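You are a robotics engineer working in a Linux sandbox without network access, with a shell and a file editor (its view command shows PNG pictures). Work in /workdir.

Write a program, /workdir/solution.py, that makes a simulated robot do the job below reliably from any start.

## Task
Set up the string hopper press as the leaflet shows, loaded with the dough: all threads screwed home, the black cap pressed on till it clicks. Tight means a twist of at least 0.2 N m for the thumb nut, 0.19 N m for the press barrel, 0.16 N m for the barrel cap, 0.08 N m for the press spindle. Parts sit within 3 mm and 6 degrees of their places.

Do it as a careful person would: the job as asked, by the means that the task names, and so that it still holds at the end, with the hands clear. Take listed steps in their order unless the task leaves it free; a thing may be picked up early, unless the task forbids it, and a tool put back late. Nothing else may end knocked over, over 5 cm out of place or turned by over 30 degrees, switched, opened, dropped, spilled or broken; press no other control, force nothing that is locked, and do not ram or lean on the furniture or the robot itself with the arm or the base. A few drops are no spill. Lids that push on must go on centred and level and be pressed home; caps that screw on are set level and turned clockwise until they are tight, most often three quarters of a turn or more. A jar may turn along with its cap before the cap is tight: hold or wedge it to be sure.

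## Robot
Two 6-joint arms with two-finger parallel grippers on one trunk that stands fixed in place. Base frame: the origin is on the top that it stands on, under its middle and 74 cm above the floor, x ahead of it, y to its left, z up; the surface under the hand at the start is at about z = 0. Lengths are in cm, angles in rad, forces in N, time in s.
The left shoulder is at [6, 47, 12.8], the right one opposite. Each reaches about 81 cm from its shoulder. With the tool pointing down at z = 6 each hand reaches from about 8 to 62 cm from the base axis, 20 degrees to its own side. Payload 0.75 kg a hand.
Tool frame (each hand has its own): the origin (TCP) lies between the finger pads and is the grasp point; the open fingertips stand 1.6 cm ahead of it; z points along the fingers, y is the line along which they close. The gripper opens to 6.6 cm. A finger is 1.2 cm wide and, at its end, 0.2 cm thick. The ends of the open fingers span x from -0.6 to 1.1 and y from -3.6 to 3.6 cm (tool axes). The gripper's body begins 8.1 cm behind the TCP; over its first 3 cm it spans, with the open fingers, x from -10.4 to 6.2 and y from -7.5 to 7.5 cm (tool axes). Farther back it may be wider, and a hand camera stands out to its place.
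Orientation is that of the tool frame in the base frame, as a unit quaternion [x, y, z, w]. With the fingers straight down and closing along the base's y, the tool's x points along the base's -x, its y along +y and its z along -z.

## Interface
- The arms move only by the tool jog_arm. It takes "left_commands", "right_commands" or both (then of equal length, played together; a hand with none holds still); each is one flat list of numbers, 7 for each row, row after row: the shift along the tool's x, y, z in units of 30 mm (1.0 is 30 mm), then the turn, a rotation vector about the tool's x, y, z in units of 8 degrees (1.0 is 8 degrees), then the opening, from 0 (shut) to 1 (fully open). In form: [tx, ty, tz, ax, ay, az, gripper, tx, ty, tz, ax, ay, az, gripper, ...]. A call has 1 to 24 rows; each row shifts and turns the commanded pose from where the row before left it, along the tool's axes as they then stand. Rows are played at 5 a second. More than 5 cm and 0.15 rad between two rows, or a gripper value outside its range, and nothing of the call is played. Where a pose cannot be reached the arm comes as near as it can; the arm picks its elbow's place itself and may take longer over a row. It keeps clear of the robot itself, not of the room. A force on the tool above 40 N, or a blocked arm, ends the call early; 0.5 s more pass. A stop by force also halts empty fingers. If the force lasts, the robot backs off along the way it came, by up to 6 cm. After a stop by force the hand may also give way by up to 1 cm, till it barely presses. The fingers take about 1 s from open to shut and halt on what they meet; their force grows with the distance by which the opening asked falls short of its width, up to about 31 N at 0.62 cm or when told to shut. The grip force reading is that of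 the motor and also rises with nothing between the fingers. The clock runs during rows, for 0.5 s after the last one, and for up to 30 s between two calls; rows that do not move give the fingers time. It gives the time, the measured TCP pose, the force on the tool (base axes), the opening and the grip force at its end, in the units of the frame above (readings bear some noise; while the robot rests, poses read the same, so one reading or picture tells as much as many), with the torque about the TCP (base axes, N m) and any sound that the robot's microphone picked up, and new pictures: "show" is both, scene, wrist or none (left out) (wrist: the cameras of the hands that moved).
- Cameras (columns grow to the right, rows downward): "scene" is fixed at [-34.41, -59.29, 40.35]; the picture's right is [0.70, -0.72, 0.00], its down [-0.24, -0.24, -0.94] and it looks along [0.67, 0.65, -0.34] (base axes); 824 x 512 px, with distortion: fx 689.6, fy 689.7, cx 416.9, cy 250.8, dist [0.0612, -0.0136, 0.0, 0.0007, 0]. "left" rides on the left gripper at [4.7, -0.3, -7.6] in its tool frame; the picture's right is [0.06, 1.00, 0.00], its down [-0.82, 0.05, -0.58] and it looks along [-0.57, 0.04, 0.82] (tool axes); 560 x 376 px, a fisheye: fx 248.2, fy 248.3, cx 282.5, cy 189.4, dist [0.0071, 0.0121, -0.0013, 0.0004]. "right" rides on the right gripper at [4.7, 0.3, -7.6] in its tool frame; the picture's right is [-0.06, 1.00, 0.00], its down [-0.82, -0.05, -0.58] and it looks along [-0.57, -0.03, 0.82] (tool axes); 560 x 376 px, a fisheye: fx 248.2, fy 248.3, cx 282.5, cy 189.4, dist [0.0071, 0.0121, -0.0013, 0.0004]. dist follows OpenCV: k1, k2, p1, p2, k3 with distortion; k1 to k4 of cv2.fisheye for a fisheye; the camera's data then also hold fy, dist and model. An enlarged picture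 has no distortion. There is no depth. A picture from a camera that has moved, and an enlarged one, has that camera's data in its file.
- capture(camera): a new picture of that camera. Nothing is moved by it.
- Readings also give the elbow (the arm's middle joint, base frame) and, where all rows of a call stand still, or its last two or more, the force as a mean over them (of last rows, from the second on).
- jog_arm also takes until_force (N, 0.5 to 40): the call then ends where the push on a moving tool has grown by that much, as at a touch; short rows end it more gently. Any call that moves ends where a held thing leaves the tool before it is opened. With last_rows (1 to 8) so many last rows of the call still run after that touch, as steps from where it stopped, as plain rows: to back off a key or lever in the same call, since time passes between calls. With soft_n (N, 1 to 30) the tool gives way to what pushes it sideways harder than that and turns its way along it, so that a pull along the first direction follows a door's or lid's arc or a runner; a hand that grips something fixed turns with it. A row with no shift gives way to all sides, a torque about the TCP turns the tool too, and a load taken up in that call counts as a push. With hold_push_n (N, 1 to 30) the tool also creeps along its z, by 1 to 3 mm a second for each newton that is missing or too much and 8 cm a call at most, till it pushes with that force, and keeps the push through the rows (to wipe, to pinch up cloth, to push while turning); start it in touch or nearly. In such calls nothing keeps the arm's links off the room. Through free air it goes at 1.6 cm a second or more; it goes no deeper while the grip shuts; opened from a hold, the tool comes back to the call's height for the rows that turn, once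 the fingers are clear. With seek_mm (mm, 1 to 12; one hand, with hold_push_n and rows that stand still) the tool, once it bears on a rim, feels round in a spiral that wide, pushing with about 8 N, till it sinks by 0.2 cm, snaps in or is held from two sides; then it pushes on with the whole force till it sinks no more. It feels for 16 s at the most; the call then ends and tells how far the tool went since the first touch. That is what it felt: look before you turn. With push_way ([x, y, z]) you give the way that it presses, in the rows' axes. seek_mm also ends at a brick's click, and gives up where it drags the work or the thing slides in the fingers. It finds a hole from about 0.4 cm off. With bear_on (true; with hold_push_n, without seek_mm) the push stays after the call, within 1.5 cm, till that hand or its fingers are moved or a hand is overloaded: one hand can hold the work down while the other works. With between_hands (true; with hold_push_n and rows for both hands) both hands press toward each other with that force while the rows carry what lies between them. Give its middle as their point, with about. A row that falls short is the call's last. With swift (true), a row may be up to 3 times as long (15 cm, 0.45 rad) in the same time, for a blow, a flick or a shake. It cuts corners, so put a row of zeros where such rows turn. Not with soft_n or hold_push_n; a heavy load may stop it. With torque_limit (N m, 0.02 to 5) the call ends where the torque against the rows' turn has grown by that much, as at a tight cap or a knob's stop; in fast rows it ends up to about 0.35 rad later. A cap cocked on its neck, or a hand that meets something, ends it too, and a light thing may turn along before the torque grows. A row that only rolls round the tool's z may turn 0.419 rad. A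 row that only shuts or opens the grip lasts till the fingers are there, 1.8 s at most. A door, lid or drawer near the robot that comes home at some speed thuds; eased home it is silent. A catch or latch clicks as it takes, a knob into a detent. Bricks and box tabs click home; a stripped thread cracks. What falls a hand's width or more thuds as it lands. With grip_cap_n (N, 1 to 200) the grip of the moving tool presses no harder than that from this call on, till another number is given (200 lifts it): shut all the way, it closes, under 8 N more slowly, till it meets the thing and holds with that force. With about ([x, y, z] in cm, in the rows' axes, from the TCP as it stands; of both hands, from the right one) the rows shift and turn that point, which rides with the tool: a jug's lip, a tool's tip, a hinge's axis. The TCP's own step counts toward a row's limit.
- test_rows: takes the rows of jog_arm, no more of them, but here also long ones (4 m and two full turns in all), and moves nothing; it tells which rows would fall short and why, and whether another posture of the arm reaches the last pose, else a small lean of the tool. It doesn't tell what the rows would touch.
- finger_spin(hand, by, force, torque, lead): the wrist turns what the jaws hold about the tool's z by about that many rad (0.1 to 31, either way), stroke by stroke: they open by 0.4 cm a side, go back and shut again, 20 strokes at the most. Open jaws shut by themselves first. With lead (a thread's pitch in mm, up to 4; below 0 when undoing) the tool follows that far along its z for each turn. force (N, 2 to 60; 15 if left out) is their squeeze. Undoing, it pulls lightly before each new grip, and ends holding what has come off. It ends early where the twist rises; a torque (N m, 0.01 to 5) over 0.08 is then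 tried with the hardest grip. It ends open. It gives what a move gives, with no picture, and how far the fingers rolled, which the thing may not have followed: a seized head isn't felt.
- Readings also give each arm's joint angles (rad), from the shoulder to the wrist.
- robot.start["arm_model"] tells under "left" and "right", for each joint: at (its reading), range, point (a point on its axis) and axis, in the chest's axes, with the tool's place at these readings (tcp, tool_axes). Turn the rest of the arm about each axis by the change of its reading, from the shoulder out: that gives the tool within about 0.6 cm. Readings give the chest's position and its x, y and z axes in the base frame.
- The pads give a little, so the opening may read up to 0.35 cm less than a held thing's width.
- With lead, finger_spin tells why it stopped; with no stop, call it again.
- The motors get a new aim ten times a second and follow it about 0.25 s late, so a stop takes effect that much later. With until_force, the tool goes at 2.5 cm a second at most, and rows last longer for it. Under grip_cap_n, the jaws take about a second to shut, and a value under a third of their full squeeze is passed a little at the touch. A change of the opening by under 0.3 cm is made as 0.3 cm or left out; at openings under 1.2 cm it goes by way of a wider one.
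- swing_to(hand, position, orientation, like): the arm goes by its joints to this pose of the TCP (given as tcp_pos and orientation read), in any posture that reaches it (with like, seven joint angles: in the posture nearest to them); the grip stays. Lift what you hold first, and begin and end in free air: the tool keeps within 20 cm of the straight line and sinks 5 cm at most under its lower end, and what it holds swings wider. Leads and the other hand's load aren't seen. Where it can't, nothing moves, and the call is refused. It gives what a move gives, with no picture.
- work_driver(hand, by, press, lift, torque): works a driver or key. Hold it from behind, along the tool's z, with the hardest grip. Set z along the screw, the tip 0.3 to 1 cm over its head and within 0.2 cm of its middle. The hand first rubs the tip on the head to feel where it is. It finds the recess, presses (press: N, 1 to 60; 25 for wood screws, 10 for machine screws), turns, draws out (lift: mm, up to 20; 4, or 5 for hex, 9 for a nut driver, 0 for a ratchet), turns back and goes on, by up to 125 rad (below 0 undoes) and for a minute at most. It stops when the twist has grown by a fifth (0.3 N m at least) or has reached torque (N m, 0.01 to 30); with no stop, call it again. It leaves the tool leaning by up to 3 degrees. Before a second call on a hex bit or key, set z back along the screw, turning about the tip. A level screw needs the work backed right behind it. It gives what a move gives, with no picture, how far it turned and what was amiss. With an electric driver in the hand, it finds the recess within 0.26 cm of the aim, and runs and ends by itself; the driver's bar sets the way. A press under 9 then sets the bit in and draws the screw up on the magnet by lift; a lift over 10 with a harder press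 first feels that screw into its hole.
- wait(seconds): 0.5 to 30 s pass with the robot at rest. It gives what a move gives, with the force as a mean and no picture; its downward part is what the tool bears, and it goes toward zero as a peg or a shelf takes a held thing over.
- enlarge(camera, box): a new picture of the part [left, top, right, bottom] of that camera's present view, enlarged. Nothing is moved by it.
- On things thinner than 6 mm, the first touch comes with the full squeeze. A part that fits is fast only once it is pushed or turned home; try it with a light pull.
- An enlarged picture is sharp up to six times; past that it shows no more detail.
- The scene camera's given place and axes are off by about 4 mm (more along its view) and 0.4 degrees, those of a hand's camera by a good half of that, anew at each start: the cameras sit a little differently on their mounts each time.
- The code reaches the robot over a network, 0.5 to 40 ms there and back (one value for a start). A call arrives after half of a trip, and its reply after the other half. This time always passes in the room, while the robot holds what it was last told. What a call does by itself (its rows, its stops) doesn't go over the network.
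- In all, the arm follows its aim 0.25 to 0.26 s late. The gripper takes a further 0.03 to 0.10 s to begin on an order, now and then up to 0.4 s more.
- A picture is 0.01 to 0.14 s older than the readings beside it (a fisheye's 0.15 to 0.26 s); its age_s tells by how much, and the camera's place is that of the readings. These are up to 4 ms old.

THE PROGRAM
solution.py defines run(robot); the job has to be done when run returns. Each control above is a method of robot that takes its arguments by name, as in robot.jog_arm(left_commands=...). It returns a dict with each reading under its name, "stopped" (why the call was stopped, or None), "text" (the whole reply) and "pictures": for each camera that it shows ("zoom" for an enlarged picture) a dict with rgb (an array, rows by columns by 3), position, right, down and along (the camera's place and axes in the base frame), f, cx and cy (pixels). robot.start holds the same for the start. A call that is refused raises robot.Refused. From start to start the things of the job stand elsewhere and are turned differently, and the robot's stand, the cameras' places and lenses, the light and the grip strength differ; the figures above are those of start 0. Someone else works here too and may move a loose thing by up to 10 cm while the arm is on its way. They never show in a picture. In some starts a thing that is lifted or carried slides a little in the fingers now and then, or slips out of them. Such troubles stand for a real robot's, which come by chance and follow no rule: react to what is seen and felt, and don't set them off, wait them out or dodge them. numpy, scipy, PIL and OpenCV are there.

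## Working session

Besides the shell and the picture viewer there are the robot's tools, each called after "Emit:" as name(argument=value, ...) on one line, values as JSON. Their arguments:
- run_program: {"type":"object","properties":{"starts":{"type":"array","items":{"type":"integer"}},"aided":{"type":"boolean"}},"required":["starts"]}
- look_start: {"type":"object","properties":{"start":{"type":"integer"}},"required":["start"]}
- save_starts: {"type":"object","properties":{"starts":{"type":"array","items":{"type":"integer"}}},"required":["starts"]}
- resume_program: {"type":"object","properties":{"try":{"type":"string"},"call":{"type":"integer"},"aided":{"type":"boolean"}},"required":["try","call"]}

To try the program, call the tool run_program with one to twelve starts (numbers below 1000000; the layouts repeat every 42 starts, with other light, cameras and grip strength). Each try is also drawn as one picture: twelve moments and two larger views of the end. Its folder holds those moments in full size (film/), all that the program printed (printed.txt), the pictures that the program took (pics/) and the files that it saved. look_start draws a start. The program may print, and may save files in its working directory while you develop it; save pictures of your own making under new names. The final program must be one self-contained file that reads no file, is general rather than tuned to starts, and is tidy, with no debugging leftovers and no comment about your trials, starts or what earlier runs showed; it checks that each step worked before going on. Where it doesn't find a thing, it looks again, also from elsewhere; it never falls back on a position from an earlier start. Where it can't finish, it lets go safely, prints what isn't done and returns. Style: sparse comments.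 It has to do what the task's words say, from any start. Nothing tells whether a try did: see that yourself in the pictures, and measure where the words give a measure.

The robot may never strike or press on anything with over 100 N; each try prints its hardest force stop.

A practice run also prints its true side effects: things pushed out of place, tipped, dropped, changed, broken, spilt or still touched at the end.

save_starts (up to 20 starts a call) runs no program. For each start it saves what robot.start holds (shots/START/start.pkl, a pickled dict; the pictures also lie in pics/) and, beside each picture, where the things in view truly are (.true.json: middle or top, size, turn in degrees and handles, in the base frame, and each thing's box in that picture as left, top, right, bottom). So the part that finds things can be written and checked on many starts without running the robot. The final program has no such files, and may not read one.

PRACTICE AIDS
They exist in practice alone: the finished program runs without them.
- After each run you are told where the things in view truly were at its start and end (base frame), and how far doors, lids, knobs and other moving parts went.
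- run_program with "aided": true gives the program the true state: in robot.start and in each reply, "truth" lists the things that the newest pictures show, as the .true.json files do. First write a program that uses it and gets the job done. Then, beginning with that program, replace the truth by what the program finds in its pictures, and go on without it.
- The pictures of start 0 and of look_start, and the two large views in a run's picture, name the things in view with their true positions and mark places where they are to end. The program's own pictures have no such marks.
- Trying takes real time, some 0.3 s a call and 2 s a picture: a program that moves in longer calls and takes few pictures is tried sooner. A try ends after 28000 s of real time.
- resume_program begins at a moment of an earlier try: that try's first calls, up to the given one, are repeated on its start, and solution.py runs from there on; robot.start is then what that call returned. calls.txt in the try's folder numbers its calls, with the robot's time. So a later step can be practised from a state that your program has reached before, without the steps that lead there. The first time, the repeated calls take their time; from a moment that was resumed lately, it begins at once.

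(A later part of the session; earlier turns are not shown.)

```bash
cd /workdir && cat src/f_room.py src/g_sight.py
```

```text
# ---------------------------------------------------------------- keeping clear

def finger_balls():
    balls, back = [], 0.12
    while back < 9:
        r = min(0.12 + 0.19 * back, 1.25)
        low, high = max(min(-0.6, -0.36 * back), -2.9) + 0.8 * r, min(1.0 + 0.32 * back, 3.4) - 0.8 * r
        for x in np.linspace(low, high, 2 + int((high - low) / max(0.35, 1.3 * r))):
            balls.append((x, r + min(0.1 * back, 0.7), 1.6 - back, r))
        back += max(0.3, 1.1 * r)
    return np.array(balls)


FINGER = finger_balls()
HAND_BALLS = np.array([(x, y, -10.0, 2.0) for x in (-1.2, 1.2) for y in (-6, -3, 0, 3, 6)]
                      + [(5.2, 0, -8.0, 1.4), (-5.0, 0, -13.5, 2.2), (0, 0, -13.5, 3.0), (0, 0, -17, 3.2), (0, 0, -20.5, 3.6)]
                      + [(x, y, z, 2.0) for x, z in ((-9.6, -11.8), (-7.6, -13)) for y in (-1, 1)])


def hand_balls(gap):
    fingers = FINGER + (0, gap / 2, 0, 0)
    return np.r_[fingers, fingers * (1, -1, 1, 1), HAND_BALLS]


def surface_balls(shape, spacing=0.8):
    """Points spread over a shape, as balls of no size."""
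    points = np.concatenate([shape.edges(shape.middle + 40 * unit(way), spacing)[0]
                             for way in ((1, 0.1, 0.5), (-1, 0.1, -0.5), (0.1, 1, -0.5), (0.1, -1, 0.5))])
    points = points[np.unique(np.round(points / spacing * 1.5), axis=0, return_index=True)[1]]
    return np.c_[points, np.zeros(len(points))]


BOARDS = [Block((20.5, 20, 0), (50.5, 48, 0.9)), Block((20.5, -35, 0), (50.5, -8, 0.9))]
RESTS = [Shape(*[Block((42.7, y - 0.4, 0.9), (49.3, y + 0.4, 1.9)) for y in (32.1, 42.1)]),
         Shape(Block((43.3, -32.35, 0.9), (47.4, -28.25, 3.3)))]
WALLS = Shape(Block((-60, 67.9, 0), (90, 90, 99)), Block((72, -90, 0), (90, 90, 99)),
              (Block((0, -22.3, 0), (12, 22.3, 29)), shift(53.8, 6.4) @ spin(35 * DEG, Y)))
POLE = Shape(Lathe([(0, 0), (5.6, 0), (5.6, 5), (4.2, 5), (4.2, 11), (0, 11)]),
             (Lathe([(0, 0), (2.6, 0), (2.6, 70), (0, 70)]), shift(z=9) @ spin(-15 * DEG, Y)))
ARM_FOOT = Shape(Lathe([(0, 0), (7.3, 0), (7.3, 8.3), (6.2, 9), (6.2, 15), (0, 17)]), Block((-20, -5, 0), (0, 5, 6)),
                 *[(Block((-10.3, -4.3, 0), (10.3, 4.3, 1.05)), spin(k * np.pi / 4)) for k in range(4)])


class Thing:
    """A part: loose at `pose`, in a hand at `in_hand`, or on the base at `seat`."""

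    def __init__(self, name, kind, pose=None):
        self.name, self.kind, self.pose, self.shape = name, kind, pose, SHAPES[kind]
        self.in_hand = self.seat = None
        self.last, self.searches, self.turns, self.tight = np.array([30.0, 0, 0]), 0, 0.0, False

    def proof(self):
        """The score that a fit must reach; less once a search has borne the place out."""
        return max((0.28 if self.kind in ("nut", "spindle") else 0.38) - 0.06 * self.searches, 0.2)

    def lose(self, place=None):
        self.last = place if place is not None else self.last if self.pose is None else self.middle()
        self.pose = self.seat = None

    def solid(self):
        return self.shape.placed(self.pose)

    def middle(self):
        return carry(self.pose, self.shape.middle)


class Room:
    """All that the arms must keep clear of."""

    def __init__(self, arms):
        self.arms, self.things, self.anchor, self.base = arms, {}, shift(-5, -10), None
        self.boards = [self.anchor] * 2
        self.unseen = [Block((0, -60, 0), (58, 60, 10))]
        self.trunk = POLE + Shape(*[piece for arm in arms
                                    for piece in ARM_FOOT.placed(frame(p=arm.shoulder * (1, 1, 0))).pieces])

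    def set_base(self, pose):
        self.base = pose
        for thing in self.things.values():
            if thing.seat is not None:
                thing.pose = pose @ thing.seat

    def assembly(self, skip=()):
        """The parts that sit on the base, and their shape together with the base's own fittings."""
        seated = [thing for thing in self.things.values() if thing.seat is not None and thing not in skip]
        return seated, Shape(*BASE.pieces, *[piece for thing in seated for piece in thing.shape.placed(thing.seat).pieces])

    def loose(self, skip=()):
        pieces = [piece for thing in self.things.values() if thing not in skip and thing.pose is not None
                  for piece in thing.solid().pieces]
        if self.base is not None and "base" not in skip:
            pieces += (BASE + PLATE_SOLID).placed(self.base).pieces
        return pieces

    def fixed(self):
        return self.trunk.pieces + WALLS.placed(self.anchor).pieces

    def rests(self):
        return [piece for rest, M in zip(RESTS, self.boards) for piece in rest.placed(M).pieces]

    def solids(self, skip=()):
        return Shape(*self.fixed(), *zip(BOARDS, self.boards), *self.rests(), *self.loose(skip), *self.unseen)

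    def link_balls(self, arm, q):
        _, elbow, wrist = arm.bare(arm.true_joints(q))
        balls = [(arm.shoulder + s * (elbow - arm.shoulder), 5.0) for s in (0.5, 0.67, 0.84, 1)]
        balls += [(elbow + s * (wrist - elbow), 3.8) for s in (0.17, 0.34, 0.5, 0.67, 0.84)]
        return np.stack([np.c_[centre, np.full(len(q), r)] for centre, r in balls], 1)

    def clearance(self, arm, q, balls, solids, most=2.5, links=True):
        """How far the hand (and the arm) stays from everything, for each set of joints."""
        q = np.atleast_2d(q)
        M = arm.tool(q)
        placed = np.einsum("nij,bj->nbi", M[:, :3, :3], balls[:, :3]) + M[:, None, :3, 3]
        placed = np.concatenate([placed, np.broadcast_to(balls[:, 3:], placed.shape[:2] + (1,))], 2)
        if links:
            placed = np.concatenate([placed, self.link_balls(arm, q)], 1)
        flat = placed.reshape(-1, 4)
        room = np.minimum(solids.distance(flat[:, :3], flat[:, 3] + most), flat[:, 2]) - flat[:, 3]
        room = room.reshape(len(q), -1).min(1)
        if links:
            upper = unit(arm.bare(q)[1] - arm.shoulder)[:, None]
            own = placed[:, np.flatnonzero(balls[:, 3] > 1.2)]
            room = np.minimum(room, (norm(cross(own[..., :3] - arm.shoulder, upper), axis=2) - own[..., 3] - 4.0
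                                     + 99 * (((own[..., :3] - arm.shoulder) * upper).sum(2) < 0)).min(1))
        for other in self.arms:
            if other is not arm and links:
                M = other.tool()
                theirs = np.r_[self.link_balls(other, other.q[None])[0],
                               [(*carry(M, (x, 0, z)), r) for x, z, r in ((0, -3, 6), (-2, -11, 10), (0, -19, 4))]]
                big = placed[:, placed[0, :, 3] > 1.2][:, :, None]
                room = np.minimum(room, (norm(big[..., :3] - theirs[:, :3], axis=3) - big[..., 3] - theirs[:, 3]).min((1, 2)))
        return room

    def allowed(self, arm, path, stray=0.0):
        """The robot keeps wide of its own body, so near it the robot is asked."""
        path = np.atleast_2d(path)
        points = np.concatenate([carry(M, np.r_[HAND_BALLS[:, :3], [Z]]) for M in arm.tool(path)])
        near = np.flatnonzero(self.trunk.distance(points, 7.5).reshape(len(path), -1).min(1) < 7.5)
        return not len(near) or arm.permits(path[near[::-1 - len(near) // 14][::-1]], stray)

    def body(self, arm, gap=None):
        balls = hand_balls(arm.gap if gap is None else gap)
        if arm.load:
            own = surface_balls(arm.load.shape)
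            balls = np.r_[balls, np.c_[carry(arm.load.in_hand, own[:, :3]), own[:, 3]]]
        return balls

    def route(self, arm, goal, margin):
        """Joint waypoints to a goal that keep a margin from everything."""
        balls, solids = self.body(arm), self.solids()
        ends = np.array([arm.q, goal])
        tight = np.minimum(self.clearance(arm, ends, balls, solids), margin) - 0.15

        def span(a, b):
            return norm((a - b) * LEVERS, axis=-1)

        def free(a, b):
            q = np.linspace(a, b, 2 + int(span(a, b) / 1.5))
            need = np.minimum(margin, np.minimum(*[t + 0.055 * margin ** 2 * span(q, end) for t, end in zip(tight, ends)]))
            return (all((self.clearance(arm, q[k::3], balls, solids) >= need[k::3]).all() for k in range(min(3, len(q))))
                    and self.allowed(arm, q[1:]))

        def raised(q):
            M = arm.tool(q)
            lifts = [moved(M, height * way) for height in (3, 6, 10, 15, 21) for way in (Z, -M[:3, 2])]
            solved, reached = arm.solve(lifts)
            bent = [q - np.array([0, a, b, 0, c, 0]) for a, b, c in
                    ((0.12, 0, 0), (0.3, 0, 0), (0.5, 0, 0), (0.3, -0.3, 0), (0.5, -0.4, 0), (0, 0.3, -0.3), (0, 0.6, -0.6))]
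            return [q] + [w for w in [*solved[reached], *bent] if (w > LOWEST).all() and (w < HIGHEST).all()]

        if free(arm.q, goal):
            return [goal]
        outs, ins, known = raised(arm.q), raised(goal), {}
        middle = np.array([0, 0.05, 1.35, 0, 1.74, 0]) + (arm.q + goal) / 2 * (1, 0, 0, 0, 0, 1)
        ways = [[a, b] for a in outs for b in ins] + [[a, middle, b] for a in outs for b in ins]
        for way in sorted(ways, key=lambda w: sum(map(span, [arm.q] + w, w + [goal]))):
            legs = list(zip([arm.q] + way, way + [goal]))
            for a, b in [legs[0], legs[-1]] + legs[1:-1]:
                key = a.tobytes() + b.tobytes()
                if key not in known:
                    known[key] = free(a, b)
                if not known[key]:
                    break
            else:
                return way + [goal]
        return None

    def travel(self, arm, goal, speed=3.0):
        arm.sync()
        path = goal is not None and (self.route(arm, goal, 1.5) or self.route(arm, goal, 0.7))
        if not path:
            raise Trouble("no free way for the arm")
        arm.follow(path, speed)

    def withdraw(self, arm):
        """Backs straight out of a tight place: up with a load, else along the fingers."""
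        straight, out = Z if arm.load else -arm.tool()[:3, 2], heading(arm.q[0])
        for way in (straight, unit(straight + 0.5 * out), unit(Z + out)):
            poses = np.array([moved(arm.tool(), way * distance) for distance in range(11)])
            q, reached = arm.solve(poses)
            space = np.where(reached, np.minimum(self.clearance(arm, q, self.body(arm), self.solids()), 1.5), -9)
            if space.argmax() == 0 or self.allowed(arm, q[1:space.argmax() + 1]):
                break
        if space.argmax() > 0:
            arm.line(poses[space.argmax()], 0.7)

    def make_way(self, worker):
        """Parks the other arms, high over their own sides."""
        for arm in self.arms:
            q = arm.solve(frame(downward(np.pi), (40, arm.side * 40, 27)))[0]
            if arm is not worker and abs(arm.q - q).max() > 0.1:
                self.travel(arm, q)


def strain(q):
    """A cost that grows toward the limits of the joints and for a stretched or folded arm."""
    room = np.minimum(q - LOWEST, HIGHEST - q)
    return (np.maximum(1 - room / (0.2, 0.2, 0.55, 0.5, 0.25, 0.25), 0) ** 2).sum(-1) * 3 + 0.3 * q[..., 3] ** 2


def downward(roll, lean=0.0, toward=0.0):
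    """Tool axes: the camera on the side `roll`, the fingers leaning out toward `toward`."""
    return turn(cross(heading(toward), Z) * lean) @ np.array([heading(roll), cross(-Z, heading(roll)), -Z]).T


def vantage(room, arm, target, at=(1.0, 0, 9.0), leans=(0, 20, 40), liking=None, margin=2.0):
    """Joints that bring a point to the place `at` of the tool frame."""
    out = np.arctan2(*(target - arm.shoulder)[1::-1])
    axes = np.array([downward(roll, lean * DEG, toward) for roll in np.arange(16) * np.pi / 8 for lean in leans
                     for toward in (out + np.arange(8) * np.pi / 4 if lean else [0])])
    M = np.array([frame(R, target - R @ at) for R in axes])
    q, reached = arm.solve(M)
    cost = strain(q) + 2 * np.arccos(np.clip(-axes[:, 2, 2], -1, 1)) + norm((q - arm.q) * LEVERS, axis=1) / 60
    cost = cost + (liking(M) if liking else 0)
    order = [k for k in np.argsort(cost) if reached[k]]
    balls, solids = room.body(arm), room.solids()
    for first in range(0, len(order), 16):
        some = q[order[first:first + 16]]
        for joints in some[room.clearance(arm, some, balls, solids, margin + 0.1) >= margin]:
            if room.allowed(arm, joints, 1.0):
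                return joints
    return None


# ---------------------------------------------------------------- looking at things

def around(point, radius):
    return point + radius * np.r_[np.eye(3), -np.eye(3)]


def tilt(pose):
    return angle_between(pose[:3, 2], Z)


def righted(pose, about=(0, 0, 0)):
    """The same pose with its axis straight up."""
    R = swing(pose[:3, 2], Z) @ pose[:3, :3]
    return frame(R, carry(pose, about) - R @ about)


def unspun(pose, like):
    """The turn about its own axis that makes a pose most like another."""
    R = pose[:3, :3].T @ like[:3, :3]
    return spin(np.arctan2(R[1, 0] - R[0, 1], R[0, 0] + R[1, 1]))


def spins(kind, pose):
    """The pose in all turns about its axis that look different."""
    period = 2 * np.pi / FOLDS.get(kind, 1)
    return [pose @ spin(wrap(a, period)) for a in (np.arange(0, period, 0.2) if kind in FOLDS and kind != "bridge" else [0])]


class Eyes:
    def __init__(self, room):
        self.room, self.sightings, self.base_lost = room, Sightings(room.arms), False

    def cover(self, skip=()):
        """Whatever may hide something else from view."""
        pieces = self.room.loose(skip)
        for arm in self.room.arms:
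            if arm.load and arm.load not in skip:
                pieces += arm.load.shape.placed(arm.tool() @ arm.load.in_hand).pieces
        return Shape(*pieces) if pieces else None

    def close_up(self, arm, shape, pose, margin=1.2):
        return arm.picture(around(carry(pose, shape.middle), max(4.0, 0.9 * shape.radius + margin)))

    def station(self, arm, place=0.5, skip=()):
        """Finds the base, with all that sits on it, in a new wide picture."""
        room, view = self.room, arm.picture()
        seated, shape = room.assembly(skip)
        level = righted(room.base)
        level[2, 3] = 0
        fit = match([view], shape, [level], (place, place, 0.3), (0.01, 0.01, 0.02 + 0.03 * place), self.cover(["base"] + seated))
        note("station", arm, fit, room.base)
        self.base_lost = fit.score < 0.35 or fit.count < 40
        if self.base_lost:
            raise Trouble("the base is not where it was")
        room.set_base(fit.pose)

    def loose_thing(self, arm, thing):
        """Measures a thing from where the hand is."""
        view, others = self.close_up(arm, thing.shape, thing.pose), self.cover([thing])
        fit = match([view], thing.shape, [thing.pose], 0.6, (0.05, 0.05, 0.1), others)
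        fit = polish([view], thing.shape, fit, thing.pose, 0.5, (0.1, 0.1, 1.0), others)
        if tilt(fit.pose) < 4 * DEG:
            level = righted(fit.pose, thing.shape.middle)
            fit = refine([view], thing.shape, level, belief(level, 0.6, (0.005, 0.005, 0.1)), 3.0, others)
        note(thing.name, arm, fit, thing.pose, view, thing.shape)
        if fit.score < thing.proof():
            raise Trouble(f"the {thing.name} is not where it was")
        thing.pose = fit.pose

    def closely(self, view, shape, point, others, twist=0.006):
        """Fits a shape given in the base's axes near one of its points; the fit's pose is that of the base."""
        pivot = frame(p=point)
        shape, guess = shape.placed(inverse(pivot)), self.room.base @ pivot
        fit = match([view], shape, [guess], (0.15, 0.15, 0.08), (0.003, 0.003, twist), others)
        note("mate", view.arm, fit, guess, view, shape, others)
        fit.pose = fit.pose @ inverse(pivot)
        return fit

    def mate(self, arm, thing, mouth, radius):
        """Measures closely what a part is to go onto; returns where the base would be by that."""
        view = arm.picture(around(carry(self.room.base, mouth), radius))
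        fit = self.closely(view, thing.shape.placed(thing.seat) if thing else BASE, mouth, self.cover([thing or "base"]),
                           0.1 if thing and thing.kind == "spindle" else 0.006)
        if fit.score < 0.25:
            raise Trouble("the place for the part is not seen")
        return fit.pose

    def seat_of(self, arm, thing):
        """Fits a part that sits on the base, against all else in the same close-up; the pose is in the base's axes."""
        room = self.room
        self.station(arm, skip=[thing])
        view, (seated, rest) = self.close_up(arm, thing.shape, thing.pose, 1.8), room.assembly([thing])
        fit = self.closely(view, rest, carry(thing.seat, thing.shape.middle), self.cover(["base"] + seated))
        if fit.score > 0.3 and fit.count > 60:
            room.set_base(fit.pose)
        others = self.cover([thing])
        fit = match([view], thing.shape, spins(thing.kind, thing.pose), 0.2, (0.04, 0.04, 0.12), others)
        fit = polish([view], thing.shape, fit, thing.pose, 0.2, (0.06, 0.06, 1.0), others)
        note("seat " + thing.name, arm, fit, thing.pose, view, thing.shape, others)
        fit.pose = inverse(room.base) @ fit.pose
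        return fit

    def in_fingers(self, arm):
        """Fits of the load as it was held, and as it may have slid or swung since; their poses are in the tool's axes."""
        thing, tool = arm.load, arm.tool()
        shape, pivot = thing.shape, frame(p=carry(inverse(thing.in_hand), (0.3, 0, 1.0)))
        if thing.kind == "dough":
            way = unit(thing.in_hand[1, :3] * (1, 1, 0))
            shape = Shape(Squashed(shape.pieces[0][0], way, min(arm.gap / 3.3, 1)), colour="white")
        shape, guess = shape.placed(inverse(pivot)), tool @ thing.in_hand @ pivot
        view = self.close_up(arm, shape, guess)
        swung = [turned(guess, tool[:3, 1] * a * DEG, (0, 0, 0)) for a in (0, 8, -8, 17, -17, 28, -28, 40, -40, 55, -55)]
        fits = [match([view], shape, [guess], (0.15, 0.06, 0.12), (0.02, 0.04, 0.08), axes=tool[:3, :3]),
                match([view], shape, swung, (0.4, 0.12, 0.4), (0.05, 0.12, 0.12), axes=tool[:3, :3])]
        for fit in fits:
            note("held " + thing.name, arm, fit, guess, view, shape)
            fit.pose = inverse(tool) @ fit.pose @ inverse(pivot)
        return fits

    def held_thing(self, arm):
        """Measures how the load sits between the fingers."""
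        steady, swung = self.in_fingers(arm)
        fit = swung if swung.score > steady.score + 0.06 else steady
        if fit.score < 0.25:
            raise Trouble(f"the {arm.load.name} is not seen in the hand")
        arm.load.in_hand = fit.pose

    def check_hold(self, arm):
        fit = max(self.in_fingers(arm), key=lambda fit: fit.score)
        slip = difference(fit.pose, arm.load.in_hand)
        if fit.score > 0.3 and (norm(slip[:2]) > 0.25 or abs(slip[2]) > 0.45 or norm(slip[3:5]) > 5 * DEG):
            raise Trouble(f"the {arm.load.name} has slid in the fingers")

    def outlook(self, arm, pose, points):
        """A free pose near this one from which the camera sees most of these points."""
        room = self.room
        lens = arm.masked(arm.lens, arm.q, arm.gap)
        held = arm.load.shape.placed(inverse(arm.mount) @ arm.load.in_hand) if arm.load else None
        flat = unit(cross(pose[:3, 1], Z))
        flat, across = flat * np.sign(flat @ pose[:3, 0]), cross(Z, flat)
        shifts = np.array([up * Z - back * flat + side * across for up in (0, 2, 4) for back in (0, 2, 3.5, 5, 6.5)
                           for side in (0, -3, 3, -6, 6)])
        poses = np.array([moved(pose, by) for by in shifts])
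        q, reached = arm.solve(poses)
        worth = []
        for M in poses:
            local = carry(inverse(M @ arm.mount), points)
            seen = lens.shows(lens.pixels(local), 8)
            worth.append((seen & (held.first_hit(np.zeros(3), local) > 1) if held else seen).mean())
        order = [k for k in np.argsort(0.04 * norm(shifts, axis=1) + 0.03 * strain(q) - worth) if reached[k]]
        balls, solids = room.body(arm), room.solids()
        for k in order:
            if room.clearance(arm, q[k], balls, solids)[0] > 0.7:
                return q[k]
        raise Trouble("no free place to look from")
```

```bash
cd /workdir && cat src/g_spot.py
```

```text
# ---------------------------------------------------------------- finding things

Patch = namedtuple("Patch", "wide pixels place colours whole")
WORK_AREA = Block((-3, -54, -9), (62, 65, 9))


def find_boards(views):
    """Where the two pale boards lie, to which the rest of the furniture belongs."""
    grid = np.mgrid[0:68:0.4, -60:68:0.4, 0.8:1].transpose(1, 2, 3, 0)[:, :, 0]
    slopes = np.zeros(grid.shape[:2] + (2,))
    for view in views:
        light, seen = view.sample(view.light(1.0)[1], grid)
        light[~seen | (norm(grid - view.pose[:3, 3], axis=2) > 2.5 * view.pose[2, 3])] = np.nan
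        slopes += np.nan_to_num(np.clip(np.dstack(np.gradient(light)), -0.25, 0.25))
    slopes = cv2.GaussianBlur(slopes, (0, 0), 1.0)
    shifts, best = np.mgrid[-35:25, -45:35].reshape(2, -1).T, (-np.inf, None)
    rims = [np.linspace(square(1), np.roll(square(1), -1, 0), 21, axis=1) * (b.high - b.low)[:2] / 2
            + (b.high + b.low)[:2] / 2 for b in BOARDS]
    points, inward = np.concatenate(rims).reshape(-1, 2), np.tile(np.repeat([(0, -1), (1, 0), (0, 1), (-1, 0)], 21, 0), (2, 1))
    for yaw in np.arange(-8, 8.1, 1) * DEG:
        R = about_z(yaw)[:2, :2]
        cells = np.round((points @ R.T - grid[0, 0, :2]) / 0.4).astype(int) + shifts[:, None]
        cells = np.clip(cells, 0, np.array(grid.shape[:2]) - 1)
        score = (slopes[cells[..., 0], cells[..., 1]] * (inward @ R.T)).sum((1, 2)) * (1 - abs(yaw))
        if score.max() > best[0]:
            best = score.max(), shift(*shifts[score.argmax()] * 0.4) @ spin(yaw)
    anchor, boards = best[1], Shape(*BOARDS, colour="white")
    return refine(views, boards, anchor, belief(anchor, (1, 1, 0.01), (1e-4, 1e-4, 0.03)), 6.0, finest=1.5).pose


def fit_boards(room, views):
    """Measures each board by itself, in the views of the arm on its side."""
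    for k, (arm, board) in enumerate(zip(room.arms, BOARDS)):
        middle = frame(p=(board.low + board.high) / 2)
        shape, guess = Shape((board, inverse(middle)), colour="white"), room.boards[k] @ middle
        prior = belief(guess, (1.5, 1.5, 0.05), (0.002, 0.002, 0.05))
        fit = max((refine([view for view in views if view.arm is arm], shape, guess, prior, slack, finest=1.5)
                   for slack in (7.0, 14.0, 24.0)), key=Fit.merit)
        note("board", arm, fit, guess)
        if fit.score > 0.45 and fit.count > 200:
            room.boards[k] = fit.pose @ inverse(middle)


def floor_height(room, points):
    """The height of the wood under some points, and which wood it is: table, board or base."""
    flat = np.reshape(points, (-1, 3)) * (1, 1, 0) + 0.45 * Z
    wood = 1 * (Shape(*zip(BOARDS, room.boards)).distance(flat) < 0)
    wood[PLATE_SOLID.distance(carry(inverse(room.base), flat)) < 0] = 2
    return np.array([0, 0.9, PLATE])[wood], wood


def strangeness(room, view, known):
    """How far each pixel's hue is from that of the woods round it; zero where nothing is sought."""
    r, g, b = view.light(0.8)
    hue, pixels = cv2.merge([r - g, g - b]), np.indices(r.shape)[::-1].reshape(2, -1).T
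    ground, eye = view.ground(pixels, 0.9), view.pose[:3, 3]
    sought = (view.free.ravel() > 0) & (norm(ground - eye, axis=1) < 2.0 * eye[2]) & view.shows(pixels, 0)
    view.inner = cv2.erode(np.uint8(sought.reshape(r.shape)), np.ones((9, 9), np.uint8)) > 0
    sought &= WORK_AREA.distance(carry(inverse(room.anchor), ground)) < 0
    sought[sought] = known.first_hit(eye, ground[sought] - eye) > 1.1
    sought = cv2.erode(sought.reshape(r.shape).astype(np.uint8), np.ones((5, 5), np.uint8)) > 0
    wood, far = floor_height(room, ground)[1].reshape(r.shape), np.full(r.shape, 9.0)
    for k in range(3):
        own = sought & (wood == k)
        if own.sum() > 300:
            woody = own & (hue[..., 0] > 0.06) & (hue[..., 0] < 0.65) & (hue[..., 1] < 0.8)
            usual = np.median(hue[woody if woody.any() else own], 0)
            for _ in range(3):
                weight = np.float32(own * np.exp(-(norm(hue - usual, axis=2) / 0.1) ** 2))[..., None]
                total = cv2.blur(cv2.blur(np.dstack([hue * weight, weight]), (41, 41)), (41, 41))
                usual = (total[..., :2] + 0.01 * usual) / (total[..., 2:] + 0.01)
            near = cv2.dilate(np.uint8(wood == k), np.ones((25, 25), np.uint8)) > 0
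            far = np.where(near, np.minimum(far, norm(hue - usual, axis=2) / (0.3 + norm(usual, axis=2))), far)
    return np.where(sought & (far < 9), far, 0)


def patches(room, view, known):
    """Patches of a wide view that are neither wood nor anything known."""
    strange, (r, g, b), found = strangeness(room, view, known), view.light(0.8), []
    brush = cv2.getStructuringElement(cv2.MORPH_ELLIPSE, (int(0.3 * view.f[0] / view.pose[2, 3]) * 2 + 1,) * 2)
    mask = cv2.morphologyEx(np.uint8(strange > 0.2), cv2.MORPH_OPEN, np.ones((2, 2), np.uint8))
    view.strange = cv2.morphologyEx(cv2.morphologyEx(mask, cv2.MORPH_CLOSE, brush), cv2.MORPH_OPEN, brush)
    count, labels = cv2.connectedComponents(cv2.morphologyEx(view.strange, cv2.MORPH_CLOSE, brush))
    for k in range(1, count):
        own = labels == k
        pixels = np.argwhere(own)[:, ::-1]
        place = view.ground(pixels.mean(0), 2.0)
        area = len(pixels) * (norm(place - view.pose[:3, 3]) / view.f[0]) ** 2
        if area > 1.2 and (strange[own] > 0.27).mean() * area > 0.6:
            warm, yellow = (r - g)[own], (g - b)[own]
            shares = {"brass": (yellow > 0.5) & (warm < 0.6), "red": warm > 0.6, "plain": (warm < 0.25) & (yellow < 0.25)}
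            found.append(Patch(view, pixels, place, {name: share.mean() * area for name, share in shares.items()},
                               view.inner[own].all()))
    return found


# each kind's hue and the least area of it (square cm), its tilts at rest on level ground, and its other likely tilts
Look = namedtuple("Look", "hue least resting leaning step")
LOOKS = {
    **{name: Look("brass", 0.5, [0], [14, 28], 18) for name in NESTS},
    "steel disc": Look("plain", 2, [0, 180], [12, 24, 36], 15), "saucer": Look("plain", 8, [0, 180], [8, 16], 10),
    "bridge": Look("brass", 8, [0], [0], 6), "nut": Look("brass", 0.3, [0, 90, 180], [15, 32, 50, 70, 110, 160], 18),
    "dough": Look("plain", 2, [0, 90], [15, 45, 60, 75], 15), "barrel": Look("brass", 8, [0, 93.6, 180], [12, 72, 84, 104], 12),
    "piston": Look("brass", 0.3, [0, 90, 129], [14, 28, 42], 15), "cap": Look("brass", 0.8, [0, 90, 134, 180], [12, 24], 15),
    "spindle": Look("brass", 0.8, [80.5], [60, 70, 92, 104], 9), "wheel": Look("red", 4, [0, 180], [14], 15),
    "black cap": Look("plain", 0.5, [0, 90, 180], [18, 35, 55, 72, 110], 20),
}
OUTLINES = {kind: surface_balls(shape, 0.5)[:, :3] for kind, shape in SHAPES.items()}


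def attitudes(kind, tilts):
    step = LOOKS[kind].step
    turns = np.arange(0, 360 / FOLDS[kind], min(step, 15)) if kind in FOLDS and kind != "spindle" else [0]
    return [turn(heading(a) * t * DEG) @ about_z(b * DEG) for t in tilts for b in turns
            for a in np.linspace(0, 2 * np.pi, max(1, int(360 / step * np.sin(t * DEG))), endpoint=False)]


def oddness(room, kind, pose):
    """How unlikely it is that a part lies like this."""
    slant = min(tilt(pose), np.pi - tilt(pose)) / DEG if kind == "dough" else tilt(pose) / DEG
    middle = carry(pose, SHAPES[kind].middle)
    ledge = np.ptp(floor_height(room, middle + 1.2 * (carry(pose, OUTLINES[kind]) - middle))[0]) > 0
    leaning = abs(np.subtract(LOOKS[kind].resting, slant)).min() > 3
    return leaning * (0.02 if ledge else 0.12) + 0.15 * (slant > 115 or slant > 60 and kind in ("piston", "cap"))


def worth(fit):
    return (fit.score - 0.1) * (min(fit.count, 400) / 200) ** 0.3


def at_scale(view, point, scale):
    """The view made smaller, to no less than `scale` pixels a cm at a point."""
    return view.reduced(max(1, int(view.f[0] / norm(point - view.pose[:3, 3]) / scale)))


def proposals(views, kind, place, reach, accept=lambda R: True, others=None):
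    """Fits of a kind of part in all its likely attitudes; `place` gives its middle for each of them."""
    shape, look, found = SHAPES[kind], LOOKS[kind], []
    for tilts, give in ((look.resting, 0.01), (look.leaning, 0.15)):
        guesses = [frame(R, place(R) - R @ shape.middle) for R in attitudes(kind, tilts) if accept(R)]
        for view in views if guesses else []:
            middle = carry(guesses[0], shape.middle)
            small = at_scale(view, middle, max(34 / shape.radius, 6))
            pixels = reach * small.f[0] / norm(middle - view.pose[:3, 3])
            for start, guess in search(small, shape, guesses, pixels, None, 2, 3, 4.0):
                found.append(refine([at_scale(v, middle, 20) for v in views], shape, start.pose,
                                    belief(guess, (3, 3, 0.4), (give, give, 0.15), np.eye(3)), 4.0, others, guess, 4.0))
    return found


def covered(patch, shape, pose):
    """The share of a shape's image that is not wood, and the pixels of the patch that this image covers."""
    wide = patch.wide
    corners = wide.project(carry(pose, shape.corners))
    grid = np.stack(np.meshgrid(*np.linspace(corners.min(0), corners.max(0), 28).T), -1).reshape(-1, 2)
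    grid = grid[wide.shows(grid)].round().astype(int)
    rays = wide.rays_out(np.r_[grid, patch.pixels[::len(patch.pixels) // 300 + 1]]) @ pose[:3, :3]
    hit = np.isfinite(shape.first_hit(carry(inverse(pose), wide.pose[:3, 3]), rays))
    inside = grid[hit[:len(grid)]]
    return wide.strange[inside[:, 1], inside[:, 0]].sum() / (len(inside) + 1), hit[len(grid):]


def candidates(room, patch, view, kinds):
    """The few parts and poses that look most like one patch."""
    floor, middle, found = floor_height(room, patch.place)[0][0], patch.pixels.mean(0), []
    spread = norm(patch.wide.ground(patch.pixels, 2.0) - patch.place, axis=1).max()
    for kind in kinds:
        shape, own = SHAPES[kind], []
        if patch.colours[LOOKS[kind].hue] >= LOOKS[kind].least:
            place = lambda R: patch.wide.ground(middle, floor + 0.1 - ((OUTLINES[kind] - shape.middle) @ R[2]).min())
            for fit in proposals([view], kind, place, max(1.2, spread - 0.5 * shape.radius)):
                filled, claim = covered(patch, shape, fit.pose)
                own.append((worth(fit) + 0.5 * (filled + claim.mean()) - oddness(room, kind, fit.pose), kind, fit.pose))
        found += sorted(own, key=lambda c: -c[0])[:2]
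    return sorted(found, key=lambda c: -c[0])[:6]


def identify(room, looks, kinds):
    """Weighs each candidate against all close-ups of its place; returns the kinds and poses that explain them best."""
    weighed = []
    for value, kind, pose in [c for look in looks for c in candidates(room, *look, sorted(set(kinds)))]:
        shape, values, claims, poses = SHAPES[kind], [], {}, []
        middle = carry(pose, shape.middle)
        for k, (patch, view) in enumerate(looks if value > 0.7 else []):
            if norm(patch.place - middle) < 9 and view.shows(view.project(middle)) and covered(patch, shape, pose)[1].any():
                fit = refine([at_scale(view, middle, 20)], shape, pose, belief(pose, 0.25, 0.02), 7.0, spacing=4.0)
                filled, claims[k] = covered(patch, shape, fit.pose)
                values.append(worth(fit) + 0.5 * (filled + claims[k].mean()))
                poses.append(difference(fit.pose, pose))
        if values:
            value = (np.mean(values) + np.median(values)) / 2 - 0.08 / len(values) - oddness(room, kind, pose)
            weighed.append((value, kind, stepped(pose, np.mean(poses, 0)), claims))
    wanted, taken, found = list(kinds), {}, []
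    for value, kind, pose, claims in sorted(weighed, key=lambda c: -c[0]):
        shared = np.mean([(claim & taken.get(k, False)).sum() / (claim.sum() + 1) for k, claim in claims.items()])
        if kind in wanted and value > 0.95 and shared < 0.4:
            wanted.remove(kind)
            taken.update({k: claim | taken.get(k, False) for k, claim in claims.items()})
            found.append((kind, pose, value))
    return found


class Finder:
    STATIONS = [(17, 22), (37, 33), (22, -19), (39, -27), (36, 3), (14, 33), (30, -38), (30, 46), (46, -10), (15, -5)]

    def __init__(self, room, eyes):
        self.room, self.eyes, self.views = room, eyes, deque(maxlen=12)

    def rolled(self, arm, q, rolls):
        """Goes to the same place with the wrist rolled to each angle in turn, where there is room."""
        room = self.room
        for roll in rolls:
            joints = np.r_[q[:5], roll]
            if room.clearance(arm, joints, room.body(arm), room.solids())[0] > 1.2 and room.allowed(arm, joints, 1.0):
                room.travel(arm, joints)
                arm.rest()
                yield roll

    def over(self, point, height):
        """The nearer free arm that can look down on a point, and its joints."""
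        for arm in sorted(self.room.arms, key=lambda arm: norm(arm.shoulder - point)):
            if not arm.load:
                self.room.make_way(arm)
                arm.grip(WIDEST)
                q = vantage(self.room, arm, point, (0, 0, height), (0, 15, 30, 45))
                if q is not None:
                    return arm, q
        return None, None

    def find_base(self, near, yaws):
        """Looks round over a place, and over others beside it, for the base with all that sits on it."""
        shape, steps, views = self.room.assembly()[1], np.linspace(-12, 12, 6), []
        guesses = [shift(near[0] + x, near[1] + y) @ spin(yaw) for x in steps for y in steps for yaw in yaws]
        for offset in ((0, 0), (-7, 5), (6, -5)):
            arm, q = self.over(np.r_[np.add(near[:2], offset), 0], max(24, shape.high[2] + 6))
            fits = []
            for _ in self.rolled(arm, q, np.array([2.1, 0, -2.1]) * np.sign(arm.q[5])) if arm else []:
                views.append(arm.picture())
                fits.append(match(views[-1:], shape, guesses, 1.4, 0.1, keep=10))
                note("base", arm, fits[-1], guesses[0])
                if fits[-1].score > 0.6 and fits[-1].count > 200:
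                    break
            best = max(fits, key=Fit.merit, default=Fit(None))
            if best.score > 0.4:
                self.room.set_base(best.pose)
                self.eyes.base_lost = False
                return views
        raise Trouble("the base is nowhere to be seen")

    def scan(self, place, height, looks):
        """Looks round from over a place and takes a close-up of each patch that is not known."""
        room, first = self.room, len(looks)
        arm, q = self.over(np.r_[place[:2], 0], height)
        known = Shape(*room.fixed(), *[piece for piece in room.loose() if piece[0] is not PLATE_SOLID.pieces[0][0]])
        for _ in self.rolled(arm, q, np.array([2.1, 0, -2.1]) * np.sign(arm.q[5])) if arm else []:
            wide = arm.picture()
            self.views.append(wide)
            for patch in patches(room, wide, known):
                near = [k for k, (old, _) in enumerate(looks) if norm(old.place - patch.place) < 3]
                poor = [k for k in near if not looks[k][0].whole]
                fresh = not near or patch.whole and len(near) - len(poor) < 3 and all(k in poor for k in near if k >= first)
                if fresh and norm(patch.place - wide.pose[:3, 3]) < 1.55 * wide.pose[2, 3]:
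                    rim = wide.ground(cv2.convexHull(np.int32(patch.pixels))[:, 0], 2.0)
                    looks.append((patch, arm.picture(rim, 14)))

    def name(self, looks, things):
        whole = [look for look in looks if look[0].whole
                 or not any(other.whole and norm(other.place - look[0].place) < 4 for other, _ in looks)]
        found = identify(self.room, whole, [thing.kind for thing in things])
        note("found", self.room.arms[0], found, whole)
        for kind, pose, _ in found:
            next(thing for thing in things if thing.kind == kind and thing.pose is None).pose = pose
        return [look[0].place for look in whole
                if all(norm(carry(pose, SHAPES[kind].middle) - look[0].place) > SHAPES[kind].radius * 0.5 for kind, pose, _ in found)]

    def lost(self):
        return [thing for thing in self.room.things.values()
                if thing.pose is None and all(arm.load is not thing for arm in self.room.arms)]

    def survey(self):
        """Finds all loose parts anew; where one is missing, looks again from elsewhere."""
        for thing in self.room.things.values():
            if thing.seat is None:
                thing.lose()
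        stations = carry(self.room.anchor, np.c_[self.STATIONS, np.zeros(len(self.STATIONS))])
        for places, height in ((stations[:4], 26), (stations[4:7], 22), (stations[7:], 24)):
            looks = []
            for place in places if self.lost() else []:
                self.scan(place, height, looks)
            if height == 26:
                fit_boards(self.room, self.views)
            odd, looks = self.name(looks, self.lost()), []
            for k, place in enumerate(odd if self.lost() else []):
                if all(norm(place - other) > 12 for other in odd[:k]):
                    self.scan(place, 18, looks)
            self.name(looks, self.lost())
        self.room.make_way(None)

    def look_for(self, thing):
        """Searches round the place where a part last was, and then everywhere."""
        thing.lose()
        for offsets, height in (([(-5, -3), (6, 4)], 20), ([(8, -9), (-6, 10)], 26)):
            looks = []
            for offset in offsets:
                self.scan(thing.last[:2] + offset, height, looks)
            self.name(looks, [thing])
            if thing.pose is not None:
                return self.room.make_way(None)
        self.survey()
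        if thing.pose is None:
            raise Trouble(f"the {thing.name} is nowhere to be seen")

    def study(self, thing):
        """Measures from two sides how a part lies."""
        room, shape, middle, axis = self.room, thing.shape, thing.middle(), thing.pose[:3, 2]
        arm, q = self.over(middle, 4 + 1.3 * shape.radius)
        rolls = [q[5], wrap(q[5] + np.pi) * 0.93] if arm else []
        views = [self.eyes.close_up(arm, shape, thing.pose, 1.5) for _ in self.rolled(arm, q, rolls)]
        if views:
            small, others = [at_scale(view, middle, 20) for view in views], self.eyes.cover([thing])
            value = lambda fit: worth(fit) - oddness(room, thing.kind, fit.pose)
            fits = proposals(views, thing.kind, lambda R: middle, 1.2, lambda R: abs(R[:, 2] @ axis) > 0.6, others)
            fits = sorted(fits, key=value)[-2:] + [match(small, shape, [thing.pose], 0.5, 0.1, others)]
            fit = max((polish(small, shape, fit, fit.pose, 0.5, (0.15, 0.15, 1.0), others) for fit in fits), key=value)
            if tilt(fit.pose) < 4 * DEG:
                fit.pose = righted(fit.pose, shape.middle)
            note("study " + thing.name, arm, fit, thing.pose, small[0], shape, others, views)
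            if fit.score < thing.proof():
                raise Trouble(f"the {thing.name} is not where it was")
            thing.pose = fit.pose
        room.make_way(None)

    def locate(self, thing):
        """Makes sure of how a part lies, searching for it where it has gone."""
        if thing.pose is not None:
            try:
                return self.study(thing)
            except Trouble:
                thing.searches += 1
        self.look_for(thing)
        self.study(thing)
```

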